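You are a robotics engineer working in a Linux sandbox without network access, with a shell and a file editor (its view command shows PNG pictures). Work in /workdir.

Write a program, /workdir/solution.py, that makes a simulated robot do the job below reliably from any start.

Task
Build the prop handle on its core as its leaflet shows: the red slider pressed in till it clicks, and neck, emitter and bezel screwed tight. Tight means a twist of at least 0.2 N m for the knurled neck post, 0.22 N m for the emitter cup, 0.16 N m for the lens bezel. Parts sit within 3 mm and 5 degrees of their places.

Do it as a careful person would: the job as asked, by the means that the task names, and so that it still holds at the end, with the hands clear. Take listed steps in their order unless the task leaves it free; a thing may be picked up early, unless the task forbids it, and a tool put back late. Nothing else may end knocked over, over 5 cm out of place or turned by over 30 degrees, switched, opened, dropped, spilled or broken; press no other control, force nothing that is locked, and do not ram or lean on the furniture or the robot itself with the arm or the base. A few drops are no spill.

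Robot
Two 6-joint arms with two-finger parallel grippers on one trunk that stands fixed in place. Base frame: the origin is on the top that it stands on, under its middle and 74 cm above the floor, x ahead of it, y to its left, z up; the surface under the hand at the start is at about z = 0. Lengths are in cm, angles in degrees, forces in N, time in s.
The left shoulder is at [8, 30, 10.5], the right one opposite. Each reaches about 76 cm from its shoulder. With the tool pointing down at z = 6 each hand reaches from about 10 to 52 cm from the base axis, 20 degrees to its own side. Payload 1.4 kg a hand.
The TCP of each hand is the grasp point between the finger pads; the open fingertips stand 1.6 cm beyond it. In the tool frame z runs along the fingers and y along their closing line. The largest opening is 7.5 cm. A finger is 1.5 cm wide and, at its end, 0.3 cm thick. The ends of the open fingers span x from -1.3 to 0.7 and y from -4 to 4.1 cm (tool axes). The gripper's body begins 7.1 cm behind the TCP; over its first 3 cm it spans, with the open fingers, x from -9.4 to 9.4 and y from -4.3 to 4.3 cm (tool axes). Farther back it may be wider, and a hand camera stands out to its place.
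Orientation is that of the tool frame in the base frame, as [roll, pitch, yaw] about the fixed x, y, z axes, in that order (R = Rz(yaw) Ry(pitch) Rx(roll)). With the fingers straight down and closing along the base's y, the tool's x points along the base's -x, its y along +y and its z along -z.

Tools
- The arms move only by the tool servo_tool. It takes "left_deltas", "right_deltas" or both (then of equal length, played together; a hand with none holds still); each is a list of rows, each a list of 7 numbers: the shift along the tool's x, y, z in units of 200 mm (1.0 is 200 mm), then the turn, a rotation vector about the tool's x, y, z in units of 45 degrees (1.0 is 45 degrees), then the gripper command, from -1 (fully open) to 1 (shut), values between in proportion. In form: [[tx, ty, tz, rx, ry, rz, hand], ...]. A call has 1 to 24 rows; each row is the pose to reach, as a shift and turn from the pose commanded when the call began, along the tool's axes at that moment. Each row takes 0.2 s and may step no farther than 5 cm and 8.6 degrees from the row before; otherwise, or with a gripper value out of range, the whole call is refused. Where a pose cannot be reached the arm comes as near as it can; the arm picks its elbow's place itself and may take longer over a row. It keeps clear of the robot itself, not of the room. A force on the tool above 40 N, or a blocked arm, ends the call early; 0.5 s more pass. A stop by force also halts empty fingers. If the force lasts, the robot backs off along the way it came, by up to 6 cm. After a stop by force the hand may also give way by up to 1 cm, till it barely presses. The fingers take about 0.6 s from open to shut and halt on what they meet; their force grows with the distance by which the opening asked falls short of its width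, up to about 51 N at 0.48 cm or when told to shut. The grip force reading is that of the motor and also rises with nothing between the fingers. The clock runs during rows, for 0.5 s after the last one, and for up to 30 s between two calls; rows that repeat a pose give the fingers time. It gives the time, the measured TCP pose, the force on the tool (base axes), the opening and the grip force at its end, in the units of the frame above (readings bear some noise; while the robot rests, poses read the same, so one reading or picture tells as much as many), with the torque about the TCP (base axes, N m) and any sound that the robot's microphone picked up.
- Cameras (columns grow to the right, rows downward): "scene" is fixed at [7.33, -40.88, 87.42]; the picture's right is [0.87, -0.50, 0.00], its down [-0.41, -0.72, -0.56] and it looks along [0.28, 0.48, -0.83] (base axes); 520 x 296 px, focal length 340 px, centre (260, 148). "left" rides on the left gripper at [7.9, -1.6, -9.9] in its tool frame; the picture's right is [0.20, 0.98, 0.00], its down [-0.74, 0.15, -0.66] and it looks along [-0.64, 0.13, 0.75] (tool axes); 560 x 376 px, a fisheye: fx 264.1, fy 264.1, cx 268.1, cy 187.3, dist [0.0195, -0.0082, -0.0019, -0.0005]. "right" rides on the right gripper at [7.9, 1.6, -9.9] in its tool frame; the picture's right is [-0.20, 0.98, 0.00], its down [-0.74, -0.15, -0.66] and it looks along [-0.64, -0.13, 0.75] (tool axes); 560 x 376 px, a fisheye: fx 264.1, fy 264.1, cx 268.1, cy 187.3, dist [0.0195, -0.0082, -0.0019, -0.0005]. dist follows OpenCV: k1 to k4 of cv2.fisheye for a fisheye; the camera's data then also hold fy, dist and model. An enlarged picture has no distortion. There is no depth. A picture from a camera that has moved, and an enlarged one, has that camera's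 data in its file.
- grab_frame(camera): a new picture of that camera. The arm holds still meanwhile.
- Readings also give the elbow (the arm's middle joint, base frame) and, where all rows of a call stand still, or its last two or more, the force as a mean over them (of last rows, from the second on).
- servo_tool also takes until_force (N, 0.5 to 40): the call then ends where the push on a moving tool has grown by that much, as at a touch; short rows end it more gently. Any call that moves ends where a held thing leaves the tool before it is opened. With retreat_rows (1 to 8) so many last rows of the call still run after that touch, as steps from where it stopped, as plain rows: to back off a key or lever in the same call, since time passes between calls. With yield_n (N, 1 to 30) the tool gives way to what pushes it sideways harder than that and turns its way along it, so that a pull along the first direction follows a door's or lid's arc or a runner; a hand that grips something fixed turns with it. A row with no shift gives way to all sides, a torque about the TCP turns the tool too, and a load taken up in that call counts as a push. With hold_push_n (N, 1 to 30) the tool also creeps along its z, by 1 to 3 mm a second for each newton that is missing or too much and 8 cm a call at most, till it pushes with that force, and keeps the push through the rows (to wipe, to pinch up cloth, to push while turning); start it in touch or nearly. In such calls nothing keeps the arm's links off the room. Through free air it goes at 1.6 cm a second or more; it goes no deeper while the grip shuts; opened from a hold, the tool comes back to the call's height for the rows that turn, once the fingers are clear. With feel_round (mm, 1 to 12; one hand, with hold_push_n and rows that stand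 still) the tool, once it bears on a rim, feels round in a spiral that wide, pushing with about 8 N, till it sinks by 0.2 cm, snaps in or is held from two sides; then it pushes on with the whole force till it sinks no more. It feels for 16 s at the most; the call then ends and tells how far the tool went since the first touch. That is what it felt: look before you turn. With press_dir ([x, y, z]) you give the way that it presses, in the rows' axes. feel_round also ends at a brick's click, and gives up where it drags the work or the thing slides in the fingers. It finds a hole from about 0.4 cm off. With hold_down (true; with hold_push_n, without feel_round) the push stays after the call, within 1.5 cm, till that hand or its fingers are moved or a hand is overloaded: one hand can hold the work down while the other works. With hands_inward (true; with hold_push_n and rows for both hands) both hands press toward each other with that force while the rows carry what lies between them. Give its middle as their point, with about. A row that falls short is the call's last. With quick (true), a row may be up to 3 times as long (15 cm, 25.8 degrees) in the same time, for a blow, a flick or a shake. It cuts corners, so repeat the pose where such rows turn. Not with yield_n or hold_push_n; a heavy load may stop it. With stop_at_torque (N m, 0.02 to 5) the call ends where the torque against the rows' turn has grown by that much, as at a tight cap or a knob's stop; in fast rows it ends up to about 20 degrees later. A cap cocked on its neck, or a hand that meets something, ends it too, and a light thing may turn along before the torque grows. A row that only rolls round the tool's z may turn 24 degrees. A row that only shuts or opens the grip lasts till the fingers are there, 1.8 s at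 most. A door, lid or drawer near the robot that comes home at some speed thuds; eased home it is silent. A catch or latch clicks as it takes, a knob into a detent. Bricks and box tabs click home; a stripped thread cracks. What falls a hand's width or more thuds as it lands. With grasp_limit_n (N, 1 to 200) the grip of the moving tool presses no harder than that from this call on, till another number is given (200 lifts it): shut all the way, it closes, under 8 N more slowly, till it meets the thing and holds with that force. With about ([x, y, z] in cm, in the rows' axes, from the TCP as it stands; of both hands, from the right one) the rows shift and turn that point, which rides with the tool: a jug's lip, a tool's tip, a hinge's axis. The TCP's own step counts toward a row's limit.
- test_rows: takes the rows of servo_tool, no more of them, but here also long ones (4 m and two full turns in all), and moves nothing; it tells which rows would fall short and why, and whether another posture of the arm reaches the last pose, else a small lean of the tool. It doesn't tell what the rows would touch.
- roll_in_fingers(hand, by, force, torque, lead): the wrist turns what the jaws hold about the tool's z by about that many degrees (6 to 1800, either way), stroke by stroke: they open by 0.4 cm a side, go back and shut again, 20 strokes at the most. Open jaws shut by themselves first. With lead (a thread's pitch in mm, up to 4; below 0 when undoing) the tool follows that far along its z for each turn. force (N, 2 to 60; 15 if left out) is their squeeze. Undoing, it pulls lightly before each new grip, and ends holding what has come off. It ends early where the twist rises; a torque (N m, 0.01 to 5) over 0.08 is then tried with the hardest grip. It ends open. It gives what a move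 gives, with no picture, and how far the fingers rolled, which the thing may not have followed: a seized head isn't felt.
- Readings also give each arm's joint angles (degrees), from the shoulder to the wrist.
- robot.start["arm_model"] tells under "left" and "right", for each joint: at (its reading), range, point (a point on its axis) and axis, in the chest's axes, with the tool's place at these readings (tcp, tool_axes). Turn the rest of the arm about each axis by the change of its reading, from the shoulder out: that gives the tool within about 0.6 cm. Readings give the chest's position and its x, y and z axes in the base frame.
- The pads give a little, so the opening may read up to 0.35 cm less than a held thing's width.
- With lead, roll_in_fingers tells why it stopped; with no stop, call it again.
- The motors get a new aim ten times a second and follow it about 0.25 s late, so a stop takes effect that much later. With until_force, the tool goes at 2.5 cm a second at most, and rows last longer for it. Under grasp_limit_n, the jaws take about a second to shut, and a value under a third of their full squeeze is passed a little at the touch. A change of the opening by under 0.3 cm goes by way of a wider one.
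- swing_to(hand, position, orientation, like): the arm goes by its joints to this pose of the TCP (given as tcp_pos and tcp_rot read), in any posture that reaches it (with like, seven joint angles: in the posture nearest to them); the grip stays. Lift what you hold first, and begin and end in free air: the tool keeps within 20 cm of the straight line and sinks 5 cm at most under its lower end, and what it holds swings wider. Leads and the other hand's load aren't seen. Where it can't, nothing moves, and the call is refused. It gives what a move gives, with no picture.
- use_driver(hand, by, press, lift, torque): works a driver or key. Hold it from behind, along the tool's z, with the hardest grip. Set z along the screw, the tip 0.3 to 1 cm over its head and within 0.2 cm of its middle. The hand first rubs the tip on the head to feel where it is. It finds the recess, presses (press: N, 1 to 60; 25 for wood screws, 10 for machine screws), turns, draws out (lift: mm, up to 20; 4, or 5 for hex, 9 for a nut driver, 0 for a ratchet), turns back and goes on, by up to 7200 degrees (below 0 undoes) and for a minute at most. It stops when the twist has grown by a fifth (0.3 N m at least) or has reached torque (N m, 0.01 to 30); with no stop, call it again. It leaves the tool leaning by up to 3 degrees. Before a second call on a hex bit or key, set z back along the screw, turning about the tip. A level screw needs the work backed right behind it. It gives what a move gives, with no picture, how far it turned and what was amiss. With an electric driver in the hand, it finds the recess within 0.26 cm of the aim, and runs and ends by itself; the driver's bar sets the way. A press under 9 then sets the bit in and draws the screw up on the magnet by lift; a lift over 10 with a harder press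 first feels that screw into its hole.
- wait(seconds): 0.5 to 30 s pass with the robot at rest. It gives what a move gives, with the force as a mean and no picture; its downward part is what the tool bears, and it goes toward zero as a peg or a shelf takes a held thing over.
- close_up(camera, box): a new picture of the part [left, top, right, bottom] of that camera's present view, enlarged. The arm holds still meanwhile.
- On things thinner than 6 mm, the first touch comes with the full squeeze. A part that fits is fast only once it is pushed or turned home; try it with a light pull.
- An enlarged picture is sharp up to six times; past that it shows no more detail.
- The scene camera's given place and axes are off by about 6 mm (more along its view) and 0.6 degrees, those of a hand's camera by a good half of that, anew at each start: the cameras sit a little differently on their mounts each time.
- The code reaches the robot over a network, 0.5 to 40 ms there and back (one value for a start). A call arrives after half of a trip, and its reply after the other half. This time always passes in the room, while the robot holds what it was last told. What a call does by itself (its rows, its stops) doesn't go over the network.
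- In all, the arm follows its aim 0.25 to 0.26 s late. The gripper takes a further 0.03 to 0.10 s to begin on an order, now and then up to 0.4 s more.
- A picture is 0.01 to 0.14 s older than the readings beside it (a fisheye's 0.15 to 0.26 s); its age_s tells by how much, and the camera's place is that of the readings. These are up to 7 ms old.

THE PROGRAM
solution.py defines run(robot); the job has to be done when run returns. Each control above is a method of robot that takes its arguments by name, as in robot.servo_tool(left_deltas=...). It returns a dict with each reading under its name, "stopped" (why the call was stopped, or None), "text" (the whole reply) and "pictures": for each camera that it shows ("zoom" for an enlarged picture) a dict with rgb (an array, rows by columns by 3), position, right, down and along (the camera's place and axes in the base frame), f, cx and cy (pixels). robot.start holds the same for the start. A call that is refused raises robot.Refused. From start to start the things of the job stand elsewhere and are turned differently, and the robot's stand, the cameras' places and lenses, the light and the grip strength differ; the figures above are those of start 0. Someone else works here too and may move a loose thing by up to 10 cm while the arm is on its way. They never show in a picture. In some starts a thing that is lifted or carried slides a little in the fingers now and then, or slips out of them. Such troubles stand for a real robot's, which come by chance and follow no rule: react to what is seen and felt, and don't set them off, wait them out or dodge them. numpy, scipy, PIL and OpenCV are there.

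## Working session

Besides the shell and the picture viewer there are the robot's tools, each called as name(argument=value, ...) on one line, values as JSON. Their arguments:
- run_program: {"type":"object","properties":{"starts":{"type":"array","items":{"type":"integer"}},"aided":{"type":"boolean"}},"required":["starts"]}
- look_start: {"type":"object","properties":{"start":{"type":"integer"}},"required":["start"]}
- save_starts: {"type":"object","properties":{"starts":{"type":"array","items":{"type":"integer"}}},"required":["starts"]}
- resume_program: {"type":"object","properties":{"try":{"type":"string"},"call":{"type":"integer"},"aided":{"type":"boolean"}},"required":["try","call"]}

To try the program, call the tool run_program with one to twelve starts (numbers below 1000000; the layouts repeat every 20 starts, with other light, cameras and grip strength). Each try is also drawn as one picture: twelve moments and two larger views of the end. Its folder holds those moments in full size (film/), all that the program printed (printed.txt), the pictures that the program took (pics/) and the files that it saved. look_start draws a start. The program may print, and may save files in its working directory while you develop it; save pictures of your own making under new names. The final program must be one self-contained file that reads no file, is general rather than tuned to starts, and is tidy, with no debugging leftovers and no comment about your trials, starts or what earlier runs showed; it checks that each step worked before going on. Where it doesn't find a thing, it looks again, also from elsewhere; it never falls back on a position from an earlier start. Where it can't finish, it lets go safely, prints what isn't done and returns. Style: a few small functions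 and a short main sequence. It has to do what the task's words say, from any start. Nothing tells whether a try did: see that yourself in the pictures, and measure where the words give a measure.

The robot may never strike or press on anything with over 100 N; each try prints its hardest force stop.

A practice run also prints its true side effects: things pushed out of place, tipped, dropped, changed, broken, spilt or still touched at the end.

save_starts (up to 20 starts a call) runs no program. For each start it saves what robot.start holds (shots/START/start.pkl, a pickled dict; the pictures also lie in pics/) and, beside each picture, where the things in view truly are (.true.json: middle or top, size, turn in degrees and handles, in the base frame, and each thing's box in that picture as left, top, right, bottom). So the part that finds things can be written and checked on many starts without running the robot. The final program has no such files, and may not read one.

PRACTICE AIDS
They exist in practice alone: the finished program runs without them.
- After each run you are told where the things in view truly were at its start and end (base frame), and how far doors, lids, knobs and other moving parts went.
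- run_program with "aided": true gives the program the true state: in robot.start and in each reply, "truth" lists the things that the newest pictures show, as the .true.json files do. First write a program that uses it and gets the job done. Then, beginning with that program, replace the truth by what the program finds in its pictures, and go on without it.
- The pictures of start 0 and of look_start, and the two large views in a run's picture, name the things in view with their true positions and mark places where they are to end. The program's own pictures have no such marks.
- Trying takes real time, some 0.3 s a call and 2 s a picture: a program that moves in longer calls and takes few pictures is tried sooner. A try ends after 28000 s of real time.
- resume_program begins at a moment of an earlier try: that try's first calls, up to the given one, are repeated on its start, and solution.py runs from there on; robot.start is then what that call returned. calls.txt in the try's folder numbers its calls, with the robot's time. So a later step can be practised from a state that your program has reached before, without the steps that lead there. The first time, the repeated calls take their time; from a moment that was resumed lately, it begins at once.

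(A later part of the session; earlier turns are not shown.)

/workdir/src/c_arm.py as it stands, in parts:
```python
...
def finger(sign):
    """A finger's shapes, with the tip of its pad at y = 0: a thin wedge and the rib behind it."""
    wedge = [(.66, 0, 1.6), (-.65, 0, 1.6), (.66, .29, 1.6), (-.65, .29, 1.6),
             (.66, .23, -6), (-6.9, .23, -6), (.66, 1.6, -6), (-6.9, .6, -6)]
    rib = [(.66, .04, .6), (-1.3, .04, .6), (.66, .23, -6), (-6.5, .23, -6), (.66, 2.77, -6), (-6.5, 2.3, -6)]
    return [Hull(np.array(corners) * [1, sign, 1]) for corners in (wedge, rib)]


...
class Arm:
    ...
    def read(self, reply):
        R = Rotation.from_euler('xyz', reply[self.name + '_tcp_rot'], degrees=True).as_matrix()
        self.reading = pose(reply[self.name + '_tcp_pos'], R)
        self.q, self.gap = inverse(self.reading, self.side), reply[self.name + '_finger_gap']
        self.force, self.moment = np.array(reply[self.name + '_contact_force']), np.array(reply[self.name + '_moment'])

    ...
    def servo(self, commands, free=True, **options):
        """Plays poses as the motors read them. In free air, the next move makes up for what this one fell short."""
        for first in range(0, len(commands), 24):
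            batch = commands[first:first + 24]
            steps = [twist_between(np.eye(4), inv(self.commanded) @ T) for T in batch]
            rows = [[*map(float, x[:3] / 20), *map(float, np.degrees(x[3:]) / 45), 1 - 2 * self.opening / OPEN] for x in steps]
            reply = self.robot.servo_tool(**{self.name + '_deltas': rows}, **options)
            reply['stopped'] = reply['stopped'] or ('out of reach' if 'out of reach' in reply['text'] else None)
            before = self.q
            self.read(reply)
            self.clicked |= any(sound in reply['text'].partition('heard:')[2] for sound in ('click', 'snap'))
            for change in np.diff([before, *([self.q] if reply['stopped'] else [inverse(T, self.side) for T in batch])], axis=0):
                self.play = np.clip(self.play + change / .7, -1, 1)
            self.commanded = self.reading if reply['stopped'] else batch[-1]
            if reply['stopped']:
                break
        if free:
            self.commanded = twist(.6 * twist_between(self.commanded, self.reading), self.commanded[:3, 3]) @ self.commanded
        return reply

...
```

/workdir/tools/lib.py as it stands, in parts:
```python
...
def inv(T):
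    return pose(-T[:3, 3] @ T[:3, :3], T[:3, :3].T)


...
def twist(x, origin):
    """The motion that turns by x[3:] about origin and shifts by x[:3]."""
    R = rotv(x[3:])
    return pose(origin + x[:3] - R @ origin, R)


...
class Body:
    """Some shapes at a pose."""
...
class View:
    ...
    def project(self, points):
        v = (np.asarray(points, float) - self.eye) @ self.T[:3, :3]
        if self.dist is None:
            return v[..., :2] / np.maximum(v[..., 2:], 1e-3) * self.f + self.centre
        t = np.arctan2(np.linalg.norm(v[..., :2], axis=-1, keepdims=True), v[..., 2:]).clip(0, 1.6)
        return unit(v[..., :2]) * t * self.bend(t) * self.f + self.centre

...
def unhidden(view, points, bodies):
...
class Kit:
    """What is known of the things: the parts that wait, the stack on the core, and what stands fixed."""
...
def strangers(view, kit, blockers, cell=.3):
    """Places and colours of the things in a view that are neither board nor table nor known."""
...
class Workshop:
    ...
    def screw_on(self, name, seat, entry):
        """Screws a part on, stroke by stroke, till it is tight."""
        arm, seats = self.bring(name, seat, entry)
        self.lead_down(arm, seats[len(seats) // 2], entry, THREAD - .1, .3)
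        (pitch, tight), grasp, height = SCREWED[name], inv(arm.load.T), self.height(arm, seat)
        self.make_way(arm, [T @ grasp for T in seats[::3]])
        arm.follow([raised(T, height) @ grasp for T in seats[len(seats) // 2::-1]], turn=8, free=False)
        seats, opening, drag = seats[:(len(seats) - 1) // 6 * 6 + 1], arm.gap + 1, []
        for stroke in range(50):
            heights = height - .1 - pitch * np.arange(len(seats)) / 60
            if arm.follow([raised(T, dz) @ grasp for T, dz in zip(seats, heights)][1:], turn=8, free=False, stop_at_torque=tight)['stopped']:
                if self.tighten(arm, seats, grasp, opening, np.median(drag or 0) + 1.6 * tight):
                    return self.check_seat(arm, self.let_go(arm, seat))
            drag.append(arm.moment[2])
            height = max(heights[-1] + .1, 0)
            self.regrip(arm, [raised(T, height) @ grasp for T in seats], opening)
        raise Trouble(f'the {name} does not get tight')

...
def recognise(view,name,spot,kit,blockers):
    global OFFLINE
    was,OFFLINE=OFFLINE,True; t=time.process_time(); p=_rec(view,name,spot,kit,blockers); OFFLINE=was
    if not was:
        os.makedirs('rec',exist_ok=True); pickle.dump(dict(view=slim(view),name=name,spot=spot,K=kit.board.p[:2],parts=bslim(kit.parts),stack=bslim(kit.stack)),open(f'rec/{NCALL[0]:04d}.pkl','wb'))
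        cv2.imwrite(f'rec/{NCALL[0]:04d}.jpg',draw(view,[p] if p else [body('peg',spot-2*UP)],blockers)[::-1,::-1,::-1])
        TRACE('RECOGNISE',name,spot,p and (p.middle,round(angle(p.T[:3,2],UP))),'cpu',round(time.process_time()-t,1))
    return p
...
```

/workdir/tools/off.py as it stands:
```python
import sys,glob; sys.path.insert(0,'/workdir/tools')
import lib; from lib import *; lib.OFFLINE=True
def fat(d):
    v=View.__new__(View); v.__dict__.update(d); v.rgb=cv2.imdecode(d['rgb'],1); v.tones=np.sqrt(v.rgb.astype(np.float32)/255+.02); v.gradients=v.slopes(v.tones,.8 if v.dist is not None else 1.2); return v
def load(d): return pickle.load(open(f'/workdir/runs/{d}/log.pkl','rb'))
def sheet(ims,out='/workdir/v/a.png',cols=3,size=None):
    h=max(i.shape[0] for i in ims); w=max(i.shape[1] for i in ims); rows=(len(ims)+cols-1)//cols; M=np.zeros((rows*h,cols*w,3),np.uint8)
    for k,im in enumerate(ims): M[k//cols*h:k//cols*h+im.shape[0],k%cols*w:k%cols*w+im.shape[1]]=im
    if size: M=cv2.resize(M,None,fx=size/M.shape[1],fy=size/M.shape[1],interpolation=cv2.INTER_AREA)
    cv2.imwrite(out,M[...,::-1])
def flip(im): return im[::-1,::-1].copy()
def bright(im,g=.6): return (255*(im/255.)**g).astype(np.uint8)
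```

```bash
cd /workdir && sed -n '/CHOOSE neck/,/CHOOSE small/p' runs/028_start20/trace.txt | grep -v "^\[.*\] fit" | sed 's/servo_tool//; s/stop_at_torque/sat/' | cut -c1-170 | (head -42; echo ...; tail -28)
```

```text
[390] CHOOSE neck right heading 18 lean 40 cpu 0.2
[391]  r 24  t 651.0 p [34.59, -12.6, 14.18] F [-0.2, 0.6, 0.0] M [-0.03, 0.02, -0.01] gap 4.22 0.1 |  
[392]  r 8  t 653.1 p [33.55, -14.87, 8.42] F [0.0, 0.8, -0.4] M [-0.01, -0.01, -0.03] gap 4.22 0.1 |  
[392] TRAVEL right [ 33.3  -15.56   8.24] 18 cpu 2.0
[395]  r 3  t 655.4 p [33.7, -14.92, 5.64] F [-0.5, -0.2, 0.7] M [0.0, 0.02, -0.05] gap 4.22 0.0 |  
[396]  r 4 {'until_force': 8} t 656.7 p [33.79, -14.78, 4.43] F [-0.1, -0.3, 0.5] M [-0.03, 0.04, 0.0] gap 4.22 0.0 |  
[397]  r 2  t 657.6 p [33.76, -14.8, 4.39] F [-0.1, 0.7, -0.3] M [-0.02, 0.01, 0.02] gap 4.22 0.1 |  
[398]  r 1 {'grasp_limit_n': 200} t 658.5 p [33.77, -14.81, 4.39] F [-0.4, 0.2, -0.4] M [0.01, 0.02, 0.01] gap 2.57 51.4 |  
[399]  r 4  t 659.9 p [33.54, -14.94, 5.9] F [-0.5, 0.4, -1.2] M [0.02, -0.04, -0.01] gap 2.57 51.3 |  
[400]  r 3  t 661.0 p [33.52, -14.91, 9.93] F [-0.9, -0.1, -1.4] M [0.0, -0.01, 0.05] gap 2.57 51.0 |  
[401]  r 24  t 666.5 p [33.32, 3.03, 24.16] F [-2.0, -1.8, -3.4] M [-0.02, -0.01, 0.05] gap 2.57 51.2 |  
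[402]  r 1  t 667.2 p [33.09, 3.65, 24.54] F [-1.1, -1.3, -3.4] M [0.04, 0.0, 0.0] gap 2.57 50.6 |  
[402] TRAVEL right [32.68  3.12 24.33] 39 cpu 0.2
[403]  r 5  t 668.7 p [32.88, 3.86, 21.98] F [2.1, 1.3, 0.7] M [0.0, 0.0, -0.02] gap 2.57 50.6 |  
[404]  r 2  t 669.6 p [32.87, 3.86, 21.96] F [0.1, 1.1, -0.3] M [0.04, 0.03, 0.01] gap 2.57 51.0 |  
[406] MEASURE neck seen 2 change [ 0.03 -0.01  0.04] [ 0.19  0.17 -0.01] at [-0.1  -0.07 19.48] tilt 0.5 
[407]  r 2  t 671.9 p [32.94, 3.89, 21.79] F [0.4, 1.1, -0.6] M [0.03, 0.0, 0.04] gap 2.57 50.8 |  
[408]  r 6 {'until_force': 5} t 673.6 p [32.94, 3.89, 20.91] F [1.4, 2.2, 3.0] M [-0.03, 0.1, 0.03] gap 2.57 51.0 |  
[408] DOWN neck [-0.03 -0.04  0.53] (np.float64(1.1500000000000021), 0.4, 0.3)
[409]  r 7  t 675.7 p [33.4, 3.56, 20.96] F [-2.6, -1.8, -2.7] M [-0.01, -0.04, -0.4] gap 2.61 51.1 |  
[410]  r 12 {'sat': 0.2} t 678.6 p [32.8, 4.2, 20.75] F [-0.4, -2.8, -3.9] M [0.05, -0.03, 0.03] gap 2.61 50.5 |  
[411]  r 1  t 679.5 p [32.91, 4.3, 20.84] F [0.4, 0.3, 0.9] M [-0.01, 0.04, 0.0] gap 3.61 0.0 |  
[412]  r 13  t 682.7 p [33.46, 3.88, 21.26] F [-0.7, -0.9, -0.6] M [0.0, -0.01, -0.05] gap 3.61 0.1 |  
[413]  r 1  t 683.6 p [33.41, 3.95, 21.25] F [-1.5, -0.5, 0.3] M [0.06, 0.04, 0.01] gap 2.59 50.7 |  
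[414]  r 12 {'sat': 0.2} t 686.5 p [33.14, 4.18, 20.97] F [-1.8, -1.3, 1.4] M [0.0, -0.02, 0.03] gap 2.59 50.9 |  
[415]  r 1  t 687.4 p [33.04, 4.12, 20.72] F [-0.9, -2.2, -0.7] M [-0.01, -0.05, -0.04] gap 3.58 0.0 |  
[416]  r 13  t 690.6 p [33.39, 3.79, 21.0] F [-0.4, -1.4, -0.9] M [0.0, -0.01, 0.01] gap 3.58 0.1 |  
[417]  r 1  t 691.5 p [33.43, 3.78, 21.0] F [-0.7, 0.0, 1.9] M [0.0, 0.07, -0.03] gap 2.58 51.1 |  
[418]  r 12 {'sat': 0.2} t 694.4 p [32.96, 4.14, 20.75] F [-0.6, -2.5, -0.1] M [-0.07, 0.03, 0.05] gap 2.58 51.5 |  
[419]  r 1  t 695.3 p [32.93, 4.15, 20.61] F [-0.3, -1.5, -0.8] M [0.0, -0.02, 0.03] gap 3.58 0.1 |  
[420]  r 13  t 698.5 p [33.26, 3.72, 20.89] F [0.6, -0.4, 1.2] M [-0.01, 0.03, -0.02] gap 3.58 0.0 |  
[421]  r 1  t 699.4 p [33.3, 3.71, 20.88] F [-0.7, -0.2, 1.4] M [-0.01, 0.09, -0.01] gap 2.58 50.6 |  
[422]  r 12 {'sat': 0.2} t 702.3 p [32.9, 4.25, 20.63] F [-0.4, -2.2, 0.5] M [0.08, 0.01, 0.03] gap 2.58 51.2 |  
[423]  r 1  t 703.2 p [32.9, 4.23, 20.62] F [-0.4, -0.8, 0.8] M [0.02, 0.01, 0.0] gap 3.56 0.0 |  
[424]  r 13  t 706.3 p [33.32, 3.82, 20.83] F [-0.9, -0.6, -1.5] M [0.05, 0.0, -0.01] gap 3.56 0.1 |  
[425]  r 1  t 707.3 p [33.33, 3.83, 20.86] F [0.8, -0.2, 0.9] M [0.01, 0.02, -0.01] gap 2.58 51.4 |  
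[426]  r 12 {'sat': 0.2} t 710.2 p [32.95, 4.22, 20.59] F [-0.4, -2.1, 0.5] M [0.03, 0.05, 0.05] gap 2.58 50.6 |  
[427]  r 1  t 711.1 p [32.92, 4.23, 20.58] F [-1.1, -1.0, -0.6] M [0.02, 0.0, -0.02] gap 3.57 0.0 |  
[428]  r 13  t 714.2 p [33.3, 3.66, 20.82] F [-1.6, -0.6, -0.1] M [-0.01, -0.02, 0.01] gap 3.57 0.0 |  
[429]  r 1  t 715.2 p [33.33, 3.66, 20.8] F [-0.4, 1.0, 3.0] M [-0.08, 0.08, 0.04] gap 2.59 50.5 |  
[430]  r 12 {'sat': 0.2} t 718.1 p [32.81, 4.25, 20.57] F [-0.5, -1.7, -0.1] M [0.13, -0.06, 0.05] gap 2.59 51.0 |  
[431]  r 1  t 719.0 p [32.82, 4.13, 20.36] F [0.5, 0.8, 0.1] M [0.01, -0.04, 0.0] gap 3.58 0.0 |  
...
[480]  r 13  t 818.5 p [33.27, 3.72, 20.46] F [-2.3, 0.0, -0.2] M [0.04, -0.01, -0.02] gap 3.63 0.0 |  
[481]  r 1  t 819.4 p [33.35, 3.72, 20.52] F [0.9, 0.0, 1.5] M [0.06, 0.07, 0.03] gap 2.59 50.2 |  
[482]  r 12 {'sat': 0.2} t 822.4 p [32.9, 4.14, 20.25] F [-1.0, -1.7, 1.5] M [-0.04, 0.17, 0.06] gap 2.59 51.5 |  
[483]  r 1  t 823.6 p [32.79, 3.95, 19.99] F [-0.6, -0.2, -0.2] M [0.01, 0.01, 0.01] gap 3.58 0.0 |  
[484]  r 13  t 826.7 p [33.32, 3.67, 20.47] F [-1.0, -0.5, -1.0] M [-0.02, -0.02, -0.01] gap 3.58 0.3 |  
[485]  r 1  t 827.6 p [33.32, 3.66, 20.49] F [1.0, 0.4, 2.2] M [-0.05, 0.05, -0.02] gap 2.58 51.7 |  
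[486]  r 12 {'sat': 0.2} t 830.5 p [32.91, 4.23, 20.25] F [1.0, -0.8, 1.9] M [0.06, 0.06, 0.04] gap 2.58 51.2 |  
[487]  r 1  t 831.5 p [32.81, 4.08, 19.97] F [1.1, 0.4, 0.6] M [0.04, 0.0, -0.02] gap 3.6 0.0 |  
[488]  r 13  t 834.6 p [33.24, 3.76, 20.43] F [-0.4, -0.2, -0.1] M [0.02, -0.02, 0.0] gap 3.6 0.2 |  
[489]  r 1  t 835.5 p [33.27, 3.77, 20.45] F [0.5, 0.0, 0.5] M [0.05, 0.08, -0.04] gap 2.62 51.3 |  
[490]  r 12 {'sat': 0.2} t 837.3 p [33.1, 3.94, 20.42] F [-0.3, -0.7, -0.7] M [0.04, 0.02, 0.0] gap 2.62 51.2 | stopped in row 4 (right hand): the torque grew by the amou
[491]  r 1  t 838.2 p [33.05, 3.9, 20.38] F [0.7, 1.0, 0.9] M [0.01, 0.0, 0.0] gap 3.62 0.1 |  
[492]  r 4  t 839.5 p [33.31, 3.73, 20.53] F [-0.6, 0.7, -0.6] M [0.0, -0.05, 0.02] gap 3.62 0.0 |  
[493]  r 1  t 840.5 p [33.3, 3.65, 20.56] F [2.0, 0.9, 2.3] M [-0.05, 0.13, 0.0] gap 2.57 51.1 |  
[494]  r 4  t 841.8 p [33.26, 3.79, 20.53] F [2.0, 1.2, 2.5] M [0.01, 0.15, 0.1] gap 2.57 50.9 |  
[495]  r 4  t 843.1 p [33.23, 3.86, 20.52] F [1.5, -0.2, 2.1] M [0.07, 0.1, 0.17] gap 2.57 51.0 |  
[496]  r 4  t 844.4 p [33.16, 3.84, 20.51] F [3.0, 0.2, 1.3] M [0.07, 0.1, 0.19] gap 2.57 50.9 |  
[497]  r 4  t 845.8 p [33.12, 3.85, 20.48] F [1.3, 0.1, 3.4] M [-0.01, 0.09, 0.22] gap 2.55 51.1 |  
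[498]  r 4  t 847.1 p [33.12, 3.89, 20.48] F [1.7, 0.5, 2.2] M [0.08, 0.03, 0.31] gap 2.55 51.6 |  
[499]  r 4  t 848.4 p [33.12, 3.95, 20.48] F [-0.2, -1.9, -0.7] M [0.06, 0.02, 0.34] gap 2.55 50.6 |  
[500]  r 4  t 849.7 p [33.09, 3.97, 20.47] F [2.2, -1.5, 1.5] M [0.02, 0.08, 0.4] gap 2.55 51.0 |  
[501]  r 1  t 850.4 p [33.19, 3.91, 20.49] F [0.9, -0.4, 1.3] M [0.02, 0.09, 0.03] gap 2.55 51.5 |  
[501] TIGHT True 0.36000000000000004
[502]  r 1  t 851.4 p [33.08, 3.91, 20.43] F [-1.1, 0.0, -0.2] M [0.03, 0.0, -0.01] gap 3.75 0.0 |  
[503]  r 7  t 853.3 p [30.22, 0.42, 22.86] F [1.2, 1.0, -0.2] M [-0.02, 0.01, 0.03] gap 3.75 0.0 |  
[504] SEAT neck -0.0 
[505] TRUTH [('belt ring', [33.5, 3.1, 3.8], -91.0, 0), ('switch housing', [32.7, 3.9, 15.1], -88.0, 0)]
[505] CHOOSE small fin right heading 54 lean 40 cpu 0.2
```

```bash
cd /workdir && for s in 20 21 23 24 25 27 28 30 31 32; do echo $s $(grep "TRUTH" runs/028_start$s/trace.txt | grep -o "^\[[0-9]*\]\|housing', \[[^]]*\], [-0-9.]*" | sed "s/housing', \[[^]]*\], //" | tr '\n' ' ') "|" $(grep -E "SEAT housing|CHOOSE (slider|neck|cup|copper)" runs/028_start$s/trace.txt | cut -d' ' -f3-9 | sed 's/heading//; s/lean//;s/cpu.*//' | tr '\n' ';') $(grep -A3 "DOWN neck" runs/028_start$s/trace.txt | grep -o "M \[[^]]*\]" | head -1); done
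```

```text
20 [350] -90.0 [352] -90.0 [390] -90.0 [505] -88.0 [544] -88.0 [572] -88.0 [621] -88.0 | housing 1.1 ([32.7, 4.0, 15.0], -90.0, 0);slider right 90 40 ;copper ring right 54 40;neck right 18 40 ;cup right 18 45 ; M [-0.01, -0.04, -0.4]
21 [390] -90.0 [392] -90.0 [429] -90.0 [552] -96.0 [595] -96.0 [618] -96.0 [656] -95.0 | housing -0.4 ([32.7, 9.1, 15.0], -90.0, 0);slider right 90 40 ;copper ring right 18 40;neck left -54 40 ;cup left -54 45 ; M [-0.04, 0.02, -0.41]
23 [440] -91.0 [442] -91.0 [473] -91.0 [604] -96.0 [644] -96.0 [674] -96.0 [705] -96.0 | housing 0.6 ([27.7, 4.0, 15.0], -91.0, 0);slider right 90 40 ;copper ring right -18 40;neck left -54 40 ;cup right 18 45 ; M [-0.25, 0.01, -0.55]
24 [473] -90.0 [475] -90.0 [509] -90.0 [624] -77.0 [659] -77.0 [709] -75.0 [738] -75.0 | housing 0.1 ([32.8, 3.9, 15.0], -89.0, 0);slider right 90 40 ;copper ring right 54 40;neck right 18 40 ;cup right 18 45 ; M [0.07, 0.05, -0.41]
25 [415] -90.0 [417] -90.0 [451] -90.0 [569] -87.0 [599] -87.0 [637] -86.0 [692] -85.0 | housing -0.2 ([32.7, 4.0, 15.0], -90.0, 0);slider right 90 40 ;copper ring right 54 40;neck right 18 40 ;cup right 18 45 ; M [0.06, -0.09, -0.28]
27 [392] -90.0 [394] -90.0 [432] -89.0 [556] -93.0 [587] -93.0 [641] -92.0 [679] -91.0 | housing -0.4 ([32.7, 4.0, 15.0], -90.0, 0);slider right 0 40 ;copper ring right 54 40;neck right 18 40 ;cup right 18 45 ; M [-0.08, 0.08, -0.26]
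28 [428] -90.0 [430] -90.0 [457] -90.0 [575] -84.0 | housing -0.0 ([27.8, -0.9, 15.0], -89.0, 0);slider right 0 40 ;copper ring right -54 40;neck right 18 40 ; M [-0.01, 0.05, -0.34]
30 [328] -89.0 [330] -89.0 [368] -89.0 [484] -87.0 [514] -87.0 [555] -86.0 [584] -86.0 | housing 0.8 ([32.7, 4.0, 15.0], -89.0, 0);slider right 90 40 ;copper ring right 54 40;neck right 18 40 ;cup right 18 45 ; M [0.04, 0.0, -0.29]
31 [356] -90.0 [358] -90.0 [394] -90.0 [520] -83.0 [563] -82.0 [596] -82.0 [622] -82.0 | housing 0.1 ([32.8, 4.0, 15.0], -90.0, 0);slider right 0 40 ;copper ring right 54 40;neck right 18 40 ;cup right 18 45 ; M [0.02, -0.05, -0.39]
32 [393] -89.0 [395] -89.0 [433] -89.0 [557] -95.0 [598] -95.0 [637] -95.0 [664] -95.0 | housing 0.0 ([32.7, 9.0, 15.0], -89.0, 0);slider right 90 40 ;copper ring right 18 40;neck left -54 40 ;cup left -54 40 ; M [-0.03, 0.0, -0.49]
```

```bash
cd /workdir && export OMP_NUM_THREADS=1 OPENBLAS_NUM_THREADS=1; cat > /tmp/t3.py <<'E'
import sys; sys.path.insert(0,'/workdir/tools')
from off import *; import json,re
for s in (20,21,23,24,25,26,27,28,30,31,32,35):
    tr={}
    for k in (s,s-20):
      for f in glob.glob(f'/workdir/shots/{k}/pics/*.true.json'):
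        tj=json.load(open(f)); ts=tj['things'] if isinstance(tj,dict) else tj
        for t in ts:
            if any(n in t['name'] for n in('lamp','lens')): tr[t['name'][:10]]=(t['centre'],t['tilt'])
    print(s,tr)
    for l in open(f'/workdir/runs/028_start{s}/trace.txt'):
        if 'CHOOSE' in l: break
        if 'RECOG' in l: print('    ',re.sub(r'\s+',' ',l.replace('RECOGNISE','').replace('array',''))[:75])
E
python3 /tmp/t3.py
```

```text
20 {'lamp modul': ([51.5, -21.6, 2.4], 0), 'green lens': ([46.7, 0.0, 2.2], 0)}
     [37] bezel [ 18.95 -20.12 0.22] (([ 18.1 , -20.07, 1.28]), 0) cpu 2.4 
     [38] lens [48.07 0.46 1.3 ] (([46.61, -0.35, 2.22]), 0) cpu 4.5 
     [47] lamp [ 53.12 -21.45 1.3 ] (([ 51.35, -22.1 , 2.34]), 0) cpu 1.7 
21 {'lamp modul': ([47.7, -19.0, 2.4], 0), 'green lens': ([16.5, 9.0, 1.0], 0)}
     [39] lens [17.96 10.42 0.1 ] (([17.45, 9.37, 1.03]), 0) cpu 3.7 
     [44] bezel [ 46.18 -30.61 1.3 ] (([ 43.86, -30.11, 2.51]), 0) cpu 2.7 
     [45] lamp [ 50.81 -18.85 1.3 ] (([ 48.56, -18.77, 2.34]), 0) cpu 1.7 
23 {'lamp modul': ([14.0, -13.7, 1.2], 0), 'green lens': ([36.4, 5.7, 2.2], 0)}
     [38] bezel [ 19.27 -35.37 1.26] (([ 18.97, -32.93, 2.53]), 0) cpu 2.1 
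     [41] lens [37.91 5.09 1.3 ] (([36.73, 5.24, 2.24]), 0) cpu 4.0 
24 {'lamp modul': ([40.9, -29.2, 2.4], 0), 'green lens': ([39.8, 0.7, 2.2], 0)}
     [38] bezel [ 20.58 -19.68 0.42] None cpu 2.6 
     [39] lens [41.63 1.7 1.3 ] (([40.37, 0.81, 2.23]), 0) cpu 4.9 
     [40] lamp [ 43.13 -29.51 1.3 ] (([ 41.21, -29.24, 2.34]), 0) cpu 2.2 
     [43] bezel [ 20.75 -20.64 0.5 ] None cpu 2.1 
     [50] bezel [ 20. -19.09 0.28] None cpu 3.2 
     [62] bezel [ 19.27 -17.97 0.25] None cpu 1.9 
     [68] bezel [ 19.69 -19.11 0.26] None cpu 2.3 
25 {'lamp modul': ([35.0, -28.9, 2.4], 0), 'green lens': ([18.4, -19.1, 1.0], 0)}
     [38] lens [ 19.55 -18.7 0.1 ] (([ 18.89, -18.76, 1.08]), 0) cpu 3.7 
     [39] lamp [ 37.09 -28.96 1.3 ] (([ 35.51, -28.61, 2.33]), 0) cpu 2.9 
     [45] bezel [21.33 -7.19 0.59] None cpu 2.0 
     [50] bezel [21.22 -6.82 0.6 ] None cpu 3.3 
     [53] bezel [20.93 -9.27 0.46] None cpu 2.7 
     [62] bezel [19.92 -6.35 0.34] None cpu 2.0 
     [66] bezel [21.17 -7.6 0.73] None cpu 1.7 
     [71] bezel [ 19.94 -10.97 0.27] None cpu 2.1 
26 {'lamp modul': ([11.5, -18.0, 1.2], 0), 'green lens': ([12.2, -0.7, 1.0], 0)}
     [37] lens [12.06 0.17 0.1 ] (([11.77, -0.54, 1.04]), 0) cpu 4.0 
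     [38] bezel [ 16.61 -30.93 1.3 ] None cpu 2.1 
     [41] lamp [ 11.38 -19.38 0.1 ] (([ 11.07, -18.19, 1.15]), 0) cpu 1.7 
     [53] bezel [ 14.58 -33.39 0.36] None cpu 1.7 
     [65] bezel [ 11.48 -31.27 0.23] None cpu 1.8 
27 {'lamp modul': ([23.5, 2.5, 2.4], 0), 'green lens': ([42.7, -32.9, 2.2], 0)}
     [38] bezel [ 31.19 -30.58 1.3 ] (([ 29.71, -30.08, 2.52]), 0) cpu 2.5 
     [39] lens [ 44.7 -32.98 1.3 ] (([ 43.18, -32.72, 2.23]), 0) cpu 3.3 
28 {'lamp modul': ([39.3, -34.9, 2.4], 0), 'green lens': ([41.5, -7.3, 2.2], 0)}
     [37] lamp [ 42.6 -34.33 1.3 ] (([ 40.83, -33.88, 2.34]), 180) cpu 1.9 
     [38] lens [44.59 -5.44 1.3 ] (([43.24, -6.15, 2.24]), 0) cpu 5.0 
     [43] bezel [ 15.61 -23.11 0.25] None cpu 2.3 
     [53] bezel [ 15.05 -23.74 0.19] None cpu 2.3 
30 {'lamp modul': ([29.9, -13.4, 2.4], 0), 'green lens': ([33.4, -26.8, 2.2], 0)}
     [37] lamp [ 30.68 -13.62 1.3 ] (([ 29.51, -14.09, 2.32]), 0) cpu 2.9 
     [38] lens [ 34.02 -27.59 1.3 ] (([ 33.02, -27.57, 2.24]), 0) cpu 4.4 
     [39] bezel [ 44.11 -39.11 0.84] (([ 41.42, -37.72, 2.55]), 0) cpu 2.0 
31 {'lamp modul': ([28.8, -37.7, 2.4], 0), 'green lens': ([21.3, -13.7, 2.2], 0)}
     [38] lens [ 22.05 -13.76 1.3 ] (([ 21.34, -13.86, 2.26]), 0) cpu 3.9 
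     [39] bezel [ 44.62 -32.32 1.3 ] (([ 42.57, -31.75, 2.55]), 0) cpu 2.7 
     [44] lamp [ 31.11 -38.8 0.87] (([ 28.8 , -37.99, 2.33]), 0) cpu 2.4 
32 {'lamp modul': ([23.4, 13.4, 2.4], 0), 'green lens': ([21.4, -0.7, 2.2], 0)}
     [41] lamp [24.71 13.57 1.3 ] (([23.83, 13.5 , 2.32]), 0) cpu 2.7 
     [44] bezel [ 46.22 -24.71 1.3 ] (([ 44.24, -24.83, 2.55]), 0) cpu 3.2 
     [51] lens [22.08 -3.36 1.07] (([21.78, -0.77, 2.23]), 0) cpu 3.8 
35 {'lamp modul': ([21.7, -16.4, 2.4], 0), 'green lens': ([32.2, -28.0, 2.2], 0)}
     [37] lens [ 33.84 -27.39 1.3 ] (([ 32.89, -27.33, 2.25]), 0) cpu 5.0 
     [38] bezel [ 51.88 -10.7 1.3 ] (([ 49.8 , -11.72, 2.55]), 0) cpu 2.5 
```

```bash
cd /workdir && export OMP_NUM_THREADS=1 OPENBLAS_NUM_THREADS=1; cat > /tmp/t4.py <<'E'
import sys; sys.path.insert(0,'/workdir/tools')
from off import *
ims=[]
for s,n in ((24,38),(24,50),(25,45),(25,50),(26,38),(26,53),(28,43),(28,37)):
    d=pickle.load(open(f'/workdir/runs/028_start{s}/rec/{n:04d}.pkl','rb')); v=fat(d['view']); ims.append(cv2.resize(flip(v.rgb),(360,360)))
sheet(ims,cols=4)
E
python3 /tmp/t4.py
```

```text
(no output)
```

View /workdir/v/a.png

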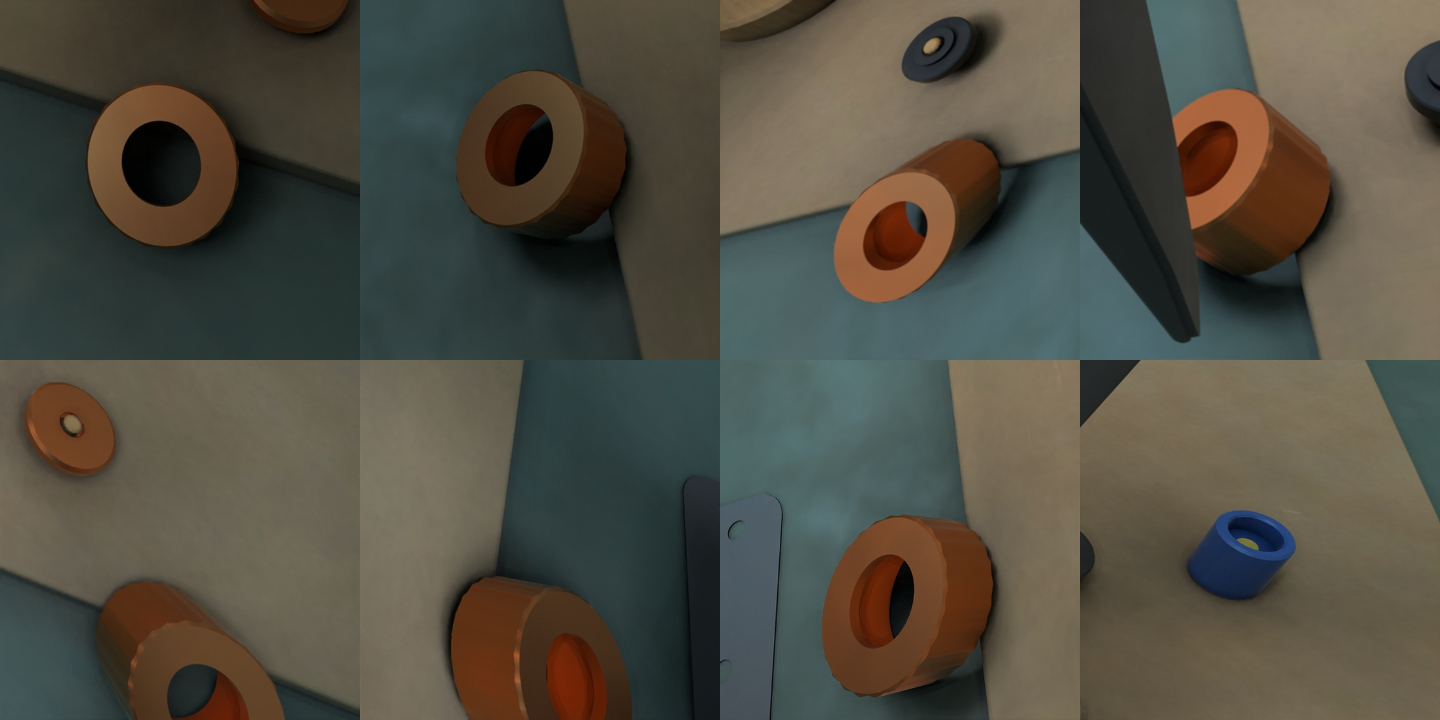

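```bash
cd /workdir && export OMP_NUM_THREADS=1 OPENBLAS_NUM_THREADS=1; grep -B12 "TROUBLE copper ring the fingers" runs/028_start26/trace.txt | cut -c1-220; grep -B9 "TROUBLE small fin the fingers" runs/028_start28/trace.txt | cut -c1-220;  grep -B7 "TROUBLE collar" runs/028_start25/trace.txt | cut -c1-200; grep -B3 "TROUBLE leather ring the" runs/028_start{24,35}/trace.txt | cut -c1-200; grep "RECOGNISE leather" runs/028_start{24,35}/trace.txt | cut -c1-150
cat > /tmp/t5.py <<'E'
import sys; sys.path.insert(0,'/workdir/tools')
from off import *; from kk import KK
import re
ims=[]
for s,P in ((23,(14,-13.7,1.2)),(27,(23.5,2.5,2.4)),(35,(21.7,-16.4,2.4))):
    t=open(f'/workdir/runs/028_start{s}/trace.txt').read().split('CHOOSE')[0]
    ns=[int(m.group(2)) for m in re.finditer(r'\[(\d+)\] fit (\d+) \d+ bodies',t) if int(m.group(1))>34]
    K=pickle.load(open(sorted(glob.glob(f'/workdir/runs/028_start{s}/ck/*'))[0],'rb'))['K']; kit=Kit(K); P=np.array(P)+np.r_[K-KK[s%20],0]
    for n in ns:
        d=pickle.load(open(f'/workdir/runs/028_start{s}/fits/{n:03d}.pkl','rb')); v=fat(d['views'][0]); v.T=inv(twist(d['x'],d['origin']))@v.T
        bl=[Body('finger',finger(sg),T) for sg,(nm,T) in zip((-1,1),d['blockers'])]
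        if not unhidden(v,P[None],bl)[0]: continue
        st=[(p,c) for p,c in strangers(v,kit,bl) if np.linalg.norm((p-P)[:2])<5]
        print(s,n,round(d['score'],2),v.project(P),round(np.linalg.norm(P-v.eye)),st)
        u=np.round(v.project(P)).astype(int)+60; ims.append(cv2.resize(flip(np.pad(v.rgb,((60,60),(60,60),(0,0)))[u[1]-50:u[1]+50,u[0]-50:u[0]+50]),(200,200)))
sheet(ims,cols=6)
E
python3 /tmp/t5.py
```

```text
[366] CHOOSE copper ring left heading -90 lean 40 cpu 0.5
[367] servo_tool r 24  t 697.4 p [25.43, -20.8, 19.44] F [-0.7, -0.4, 0.0] M [-0.01, 0.04, -0.08] gap 2.51 0.0 |  
[368] servo_tool r 17  t 701.3 p [26.45, -31.86, 17.13] F [-0.5, -0.4, 1.0] M [0.02, 0.0, 0.03] gap 2.51 0.0 |  
[368] TRAVEL right [ 26. -32.  17.] 0 cpu 0.6
[369] servo_tool l 24  t 708.7 p [25.02, -10.1, 22.47] F [-1.3, 1.9, -1.6] M [-0.04, 0.0, 0.0] gap 4.85 0.0 |  
[370] servo_tool l 19  t 713.0 p [20.89, -27.11, 8.42] F [0.3, 3.6, -0.1] M [-0.24, 0.0, 0.1] gap 4.85 0.1 |  
[370] TRAVEL left [ 21.06 -26.94   7.29] -90 cpu 2.1
[371] fit 134 21 bodies s=0.74 x=[-0.04 -0.01 -0.14] [ 0.12  0.15 -0.04] cpu 0.4
[372] fit 135 copper ring s=0.72 x=[-0.05 -0.05 -0.07] [-0.1  0.  -0. ] cpu 0.2
[373] servo_tool l 4  t 714.8 p [20.94, -27.57, 6.61] F [-0.3, 0.0, -0.1] M [0.0, -0.01, 0.03] gap 4.85 0.0 |  left hand out of reach, approached as far as the arm can: row 3 (row 3: the arm would meet the other arm; sho
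[374] servo_tool l 7 {'until_force': 8} t 715.5 p [20.94, -27.57, 6.61] F [0.0, -0.4, 0.5] M [0.0, -0.02, -0.03] gap 4.85 0.0 |  left hand out of reach, approached as far as the arm can: row 1 (row 1: the arm would meet 
[375] servo_tool l 1  t 716.3 p [20.67, -27.03, 7.71] F [-0.7, 3.6, -2.2] M [-0.05, 0.03, 0.0] gap 4.85 0.1 |  
[375] TROUBLE copper ring the fingers met something at the copper ring
[575] TRUTH [('belt ring', [28.5, -1.9, 3.8], -91.0, 0), ('switch housing', [27.7, -1.1, 15.1], -84.0, 0)]
[575] CHOOSE small fin right heading 54 lean 40 cpu 0.2
[576] servo_tool r 24  t 985.5 p [21.2, -12.28, 8.06] F [-0.5, 0.8, 0.2] M [0.0, -0.01, -0.02] gap 4.56 0.1 |  
[576] TRAVEL right [ 22.56 -11.5    7.39] 54 cpu 0.2
[577] fit 184 21 bodies s=0.66 x=[-0.02 -0.   -0.02] [ 0.05  0.14 -0.17] cpu 0.6
[578] fit 185 small fin s=0.67 x=[-0.03  0.02 -0.05] [-0.13  0.05 -0.  ] cpu 0.2
[579] servo_tool r 3  t 987.5 p [21.17, -12.27, 5.01] F [-1.2, 0.2, 0.3] M [-0.02, 0.04, 0.0] gap 4.56 0.1 |  
[580] servo_tool r 4 {'until_force': 8} t 988.8 p [20.96, -12.03, 4.04] F [-0.1, -0.2, 1.1] M [0.0, 0.01, -0.02] gap 4.56 0.1 |  right hand out of reach, approached as far as the arm can: row 4 (row 4: the arm would meet
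[581] servo_tool r 1  t 989.5 p [21.24, -12.15, 7.54] F [0.7, 0.4, 1.7] M [-0.01, 0.0, 0.02] gap 4.56 0.2 |  
[581] TROUBLE small fin the fingers met something at the small fin
[145] DOWN collar [-0.03  0.01  5.77] (np.float64(14.950000000000001), np.float64(5.750000000000023), 0.3)
[146] servo_tool l 1  t 329.4 p [33.21, 4.21, 11.38] F [-1.0, 0.8, -0.2] M [0.0, 0.0, 0.01] gap 4.91 0.0 |  
[147] servo_tool l 7  t 331.3 p [30.03, 7.17, 13.88] F [0.8, -0.4, 0.9] M [0.01, 0.02, -0.02] gap 4.91 0.2 |  
[148] fit 60 2 bodies s=0.56 x=[ 0.08 -0.18  0.12] [-0.25 -0.19 -0.02] cpu 0.1
[148] fit 61 collar s=0.65 x=[-0.07  0.04 -0.26] [-0.18 -0.26  0.  ] cpu 0.1
[149] fit 62 2 bodies s=0.92 x=[ 0.17 -0.    0.02] [ 0.14 -0.09 -0.12] cpu 0.2
[149] fit 63 collar s=0.81 x=[-0.04 -0.02 -0.32] [-0.03  0.09 -0.  ] cpu 0.1
[149] TROUBLE collar the collar does not sit on the stack
runs/028_start24/trace.txt-[355] servo_tool l 4  t 612.0 p [41.78, 22.85, 5.18] F [0.2, -0.3, -0.8] M [0.02, 0.0, 0.01] gap 3.22 57.9 |  
runs/028_start24/trace.txt-[356] servo_tool l 2  t 612.9 p [41.56, 22.87, 9.07] F [0.1, 0.0, -0.6] M [-0.02, -0.03, -0.01] gap 3.22 57.9 |  
runs/028_start24/trace.txt-[357] servo_tool l 18  t 615.5 p [40.28, 13.49, 17.19] F [1.1, -0.7, 0.2] M [0.0, 0.01, -0.01] gap 0.0 43.9 | stopped in row 10 (left hand): the held thing left the tool; th
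runs/028_start24/trace.txt:[357] TROUBLE leather ring the left arm was stopped on its way
--
runs/028_start35/trace.txt-[243] servo_tool l 3  t 462.1 p [33.68, 22.77, 5.24] F [0.3, -0.1, -0.6] M [-0.03, 0.01, 0.02] gap 3.23 60.2 |  
runs/028_start35/trace.txt-[244] servo_tool l 3  t 463.2 p [33.64, 22.89, 9.22] F [-1.5, -0.9, -0.6] M [-0.03, -0.05, 0.01] gap 3.23 59.8 |  
runs/028_start35/trace.txt-[245] servo_tool l 24  t 465.6 p [35.55, 19.07, 15.28] F [1.2, -0.5, 0.2] M [-0.04, 0.05, 0.05] gap 0.01 42.9 | stopped in row 8 (left hand): the held thing left the tool; t
runs/028_start35/trace.txt:[245] TROUBLE leather ring the left arm was stopped on its way
runs/028_start24/trace.txt:[362] RECOGNISE leather ring [ 20.55 -19.69   0.4 ] None cpu 0.2
runs/028_start24/trace.txt:[363] RECOGNISE leather ring [ 23.66 -37.36   1.2 ] None cpu 0.1
runs/028_start24/trace.txt:[364] RECOGNISE leather ring [23.63 -1.31  1.3 ] None cpu 0.2
runs/028_start24/trace.txt:[367] RECOGNISE leather ring [ 20.56 -20.59   0.43] None cpu 0.1
runs/028_start24/trace.txt:[368] RECOGNISE leather ring [22.54 43.91  1.3 ] None cpu 0.1
runs/028_start24/trace.txt:[371] RECOGNISE leather ring [ 21.01 -18.71   0.42] None cpu 0.2
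runs/028_start24/trace.txt:[372] RECOGNISE leather ring [ 23.67 -37.39   1.2 ] None cpu 0.2
runs/028_start24/trace.txt:[373] RECOGNISE leather ring [22.2  -5.25  1.3 ] None cpu 0.2
runs/028_start24/trace.txt:[374] RECOGNISE leather ring [ 33.21 -38.64   1.13] None cpu 0.2
runs/028_start24/trace.txt:[377] RECOGNISE leather ring [23.66 46.2   0.85] None cpu 0.2
runs/028_start24/trace.txt:[378] RECOGNISE leather ring [38.45 46.33  0.83] None cpu 0.2
runs/028_start24/trace.txt:[381] RECOGNISE leather ring [ 20.01 -19.11   0.29] None cpu 0.2
runs/028_start24/trace.txt:[382] RECOGNISE leather ring [22.2  -5.55  1.3 ] None cpu 0.2
runs/028_start24/trace.txt:[383] RECOGNISE leather ring [36.96 -1.56  1.3 ] None cpu 0.2
runs/028_start24/trace.txt:[384] RECOGNISE leather ring [40.28  7.69  1.3 ] None cpu 0.2
runs/028_start24/trace.txt:[387] RECOGNISE leather ring [22.2 -5.1  1.3] None cpu 0.2
runs/028_start24/trace.txt:[388] RECOGNISE leather ring [43.27 18.01  1.3 ] (array([42.38, 17.98,  2.04]), 0) cpu 0.2
runs/028_start35/trace.txt:[250] RECOGNISE leather ring [ 23.71 -36.85   1.09] None cpu 0.1
runs/028_start35/trace.txt:[251] RECOGNISE leather ring [30.96 16.43  1.3 ] None cpu 0.2
runs/028_start35/trace.txt:[252] RECOGNISE leather ring [33.02 -0.83  1.3 ] None cpu 0.2
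runs/028_start35/trace.txt:[255] RECOGNISE leather ring [ 22.91 -22.22   1.3 ] None cpu 0.2
runs/028_start35/trace.txt:[256] RECOGNISE leather ring [39.38 -2.74  1.3 ] None cpu 0.2
runs/028_start35/trace.txt:[257] RECOGNISE leather ring [46.78 -6.32  1.3 ] None cpu 0.1
runs/028_start35/trace.txt:[260] RECOGNISE leather ring [ 23.66 -36.66   1.19] None cpu 0.2
runs/028_start35/trace.txt:[261] RECOGNISE leather ring [ 22.51 -11.76   1.3 ] None cpu 0.1
runs/028_start35/trace.txt:[262] RECOGNISE leather ring [ 33.4  -38.02   0.95] None cpu 0.2
runs/028_start35/trace.txt:[265] RECOGNISE leather ring [23.74 47.08  0.77] None cpu 0.2
runs/028_start35/trace.txt:[266] RECOGNISE leather ring [39.6  47.18  0.73] None cpu 0.2
runs/028_start35/trace.txt:[267] RECOGNISE leather ring [38.64 21.3   1.3 ] None cpu 0.1
runs/028_start35/trace.txt:[270] RECOGNISE leather ring [ 22.49 -11.99   1.24] None cpu 0.3
runs/028_start35/trace.txt:[271] RECOGNISE leather ring [37.52 -0.53  1.3 ] None cpu 0.2
runs/028_start35/trace.txt:[272] RECOGNISE leather ring [40.53  7.89  1.3 ] None cpu 0.2
runs/028_start35/trace.txt:[275] RECOGNISE leather ring [ 22.59 -10.63   1.3 ] None cpu 0.3
runs/028_start35/trace.txt:[276] RECOGNISE leather ring [22.2  -4.05  1.3 ] None cpu 0.3
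runs/028_start35/trace.txt:[277] RECOGNISE leather ring [38.6  20.54  1.3 ] None cpu 0.2
runs/028_start35/trace.txt:[281] RECOGNISE leather ring [ 23.69 -36.69   1.18] None cpu 0.3
runs/028_start35/trace.txt:[285] RECOGNISE leather ring [24.2  46.68  0.91] None cpu 0.2
runs/028_start35/trace.txt:[286] RECOGNISE leather ring [38.83 47.38  0.71] None cpu 0.2
runs/028_start35/trace.txt:[287] RECOGNISE leather ring [38.96 20.9   1.3 ] None cpu 0.1
runs/028_start35/trace.txt:[290] RECOGNISE leather ring [33.02 -1.02  1.3 ] None cpu 0.2
runs/028_start35/trace.txt:[294] RECOGNISE leather ring [ 22.18 -10.23   1.3 ] None cpu 0.1
runs/028_start35/trace.txt:[295] RECOGNISE leather ring [37.83 20.26  1.3 ] None cpu 0.2
runs/028_start35/trace.txt:[298] RECOGNISE leather ring [ 22.41 -27.75   1.3 ] None cpu 0.2
runs/028_start35/trace.txt:[299] RECOGNISE leather ring [33.27 -1.71  1.3 ] None cpu 0.3
runs/028_start35/trace.txt:[302] RECOGNISE leather ring [38.14 20.46  1.3 ] None cpu 0.2
runs/028_start35/trace.txt:[307] RECOGNISE leather ring [ 23.7  -36.69   1.2 ] None cpu 0.2
runs/028_start35/trace.txt:[308] RECOGNISE leather ring [ 44.76 -37.9    1.01] None cpu 0.2
runs/028_start35/trace.txt:[313] RECOGNISE leather ring [23.24 46.68  0.92] None cpu 0.2
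runs/028_start35/trace.txt:[314] RECOGNISE leather ring [22.62 39.24  1.3 ] None cpu 0.2
runs/028_start35/trace.txt:[318] RECOGNISE leather ring [ 23.71 -36.85   1.09] None cpu 0.2
runs/028_start35/trace.txt:[319] RECOGNISE leather ring [32.13 18.05  1.3 ] None cpu 0.1
runs/028_start35/trace.txt:[320] RECOGNISE leather ring [33.2  -1.38  1.3 ] None cpu 0.2
runs/028_start35/trace.txt:[324] RECOGNISE leather ring [ 22.76 -22.31   1.3 ] None cpu 0.2
runs/028_start35/trace.txt:[325] RECOGNISE leather ring [40.08 -2.75  1.3 ] None cpu 0.2
runs/028_start35/trace.txt:[326] RECOGNISE leather ring [46.93 -6.42  1.3 ] None cpu 0.2
runs/028_start35/trace.txt:[329] RECOGNISE leather ring [ 23.67 -36.66   1.19] None cpu 0.2
runs/028_start35/trace.txt:[330] RECOGNISE leather ring [ 22.51 -11.67   1.3 ] None cpu 0.1
runs/028_start35/trace.txt:[333] RECOGNISE leather ring [23.72 47.09  0.76] None cpu 0.2
runs/028_start35/trace.txt:[334] RECOGNISE leather ring [39.88 47.19  0.73] None cpu 0.2
runs/028_start35/trace.txt:[335] RECOGNISE leather ring [38.94 21.2   1.3 ] None cpu 0.2
runs/028_start35/trace.txt:[338] RECOGNISE leather ring [ 22.51 -12.25   1.25] None cpu 0.2
runs/028_start35/trace.txt:[339] RECOGNISE leather ring [37.6  -0.51  1.3 ] None cpu 0.2
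runs/028_start35/trace.txt:[340] RECOGNISE leather ring [40.5   7.78  1.3 ] None cpu 0.2
runs/028_start35/trace.txt:[343] RECOGNISE leather ring [ 22.63 -11.1    1.3 ] None cpu 0.2
runs/028_start35/trace.txt:[344] RECOGNISE leather ring [22.2  -3.45  1.3 ] None cpu 0.2
runs/028_start35/trace.txt:[345] RECOGNISE leather ring [38.62 20.53  1.3 ] None cpu 0.2
runs/028_start35/trace.txt:[349] RECOGNISE leather ring [ 23.69 -36.69   1.18] None cpu 0.2
runs/028_start35/trace.txt:[353] RECOGNISE leather ring [24.12 46.62  0.92] None cpu 0.2
runs/028_start35/trace.txt:[354] RECOGNISE leather ring [39.22 47.35  0.73] None cpu 0.2
runs/028_start35/trace.txt:[355] RECOGNISE leather ring [38.86 20.78  1.3 ] None cpu 0.1
runs/028_start35/trace.txt:[358] RECOGNISE leather ring [33.12 -1.01  1.3 ] None cpu 0.2
runs/028_start35/trace.txt:[362] RECOGNISE leather ring [ 22.17 -10.2    1.3 ] None cpu 0.1
runs/028_start35/trace.txt:[363] RECOGNISE leather ring [37.88 20.26  1.3 ] None cpu 0.2
runs/028_start35/trace.txt:[366] RECOGNISE leather ring [ 22.45 -27.68   1.3 ] None cpu 0.2
runs/028_start35/trace.txt:[367] RECOGNISE leather ring [33.39 -1.55  1.3 ] None cpu 0.1
runs/028_start35/trace.txt:[370] RECOGNISE leather ring [38.15 20.45  1.3 ] None cpu 0.2
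runs/028_start35/trace.txt:[374] RECOGNISE leather ring [ 23.65 -36.65   1.2 ] None cpu 0.1
runs/028_start35/trace.txt:[375] RECOGNISE leather ring [ 44.77 -37.84   1.03] None cpu 0.1
runs/028_start35/trace.txt:[380] RECOGNISE leather ring [22.6  39.08  1.3 ] None cpu 0.2
runs/028_start35/trace.txt:[381] RECOGNISE leather ring [23.25 46.89  0.91] None cpu 0.2
23 20 0.65 [311.62  36.73] 24 [(array([ 15.16, -13.76,   0.26]), array([-0.29, -0.03,  0.36], dtype=float32))]
23 21 0.76 [ 34.98 136.56] 41 [(array([ 15.75, -13.14,   0.64]), array([-0.29, -0.  ,  0.27], dtype=float32))]
23 24 0.66 [374.77 119.46] 28 [(array([ 15.25, -12.92,   0.5 ]), array([-0.32, -0.  ,  0.28], dtype=float32))]
23 29 0.74 [ 11.32 187.77] 53 []
23 31 0.7 [277.69 293.  ] 49 []
27 20 0.63 [407.78 175.15] 34 []
27 21 0.71 [163.47 166.65] 30 []
27 23 0.76 [46.07 53.26] 32 [(array([23.76,  2.6 ,  1.3 ]), array([-0.27, -0.02,  0.33], dtype=float32))]
27 24 0.57 [316.3  242.81] 38 [(array([23.05,  2.53,  1.3 ]), array([ 0.  , -0.01,  0.01], dtype=float32))]
27 25 0.7 [227.02 220.35] 34 [(array([23.09, -0.06,  1.3 ]), array([-0.02, -0.01,  0.02], dtype=float32))]
27 28 0.63 [476.16 186.43] 41 [(array([23.01,  2.45,  1.3 ]), array([-0.1 , -0.03,  0.16], dtype=float32))]
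27 29 0.76 [ 63.91 164.08] 36 [(array([22.89, -0.16,  1.27]), array([-0.11, -0.01,  0.1 ], dtype=float32))]
27 30 0.65 [218.35 254.2 ] 37 []
27 31 0.7 [310.07 233.31] 33 []
35 20 0.66 [264.77 112.18] 25 []
35 21 0.64 [ 62.   196.08] 42 []
35 22 0.72 [380.48  33.33] 25 [(array([ 22.53, -11.54,   1.3 ]), array([ 0.  , -0.01,  0.  ], dtype=float32))]
35 24 0.6 [299.4  128.25] 26 [(array([ 22.52, -12.05,   1.25]), array([-0.01, -0.01,  0.01], dtype=float32))]
35 25 0.7 [200.26 283.69] 49 [(array([ 22.61, -11.09,   1.3 ]), array([-0.02,  0.  ,  0.02], dtype=float32))]
35 28 0.64 [456.37  63.66] 28 [(array([ 21.82, -11.28,   1.01]), array([-0.13, -0.01,  0.13], dtype=float32))]
35 29 0.72 [ 43.16 226.06] 51 []
35 30 0.66 [286.25 153.2 ] 25 []
```

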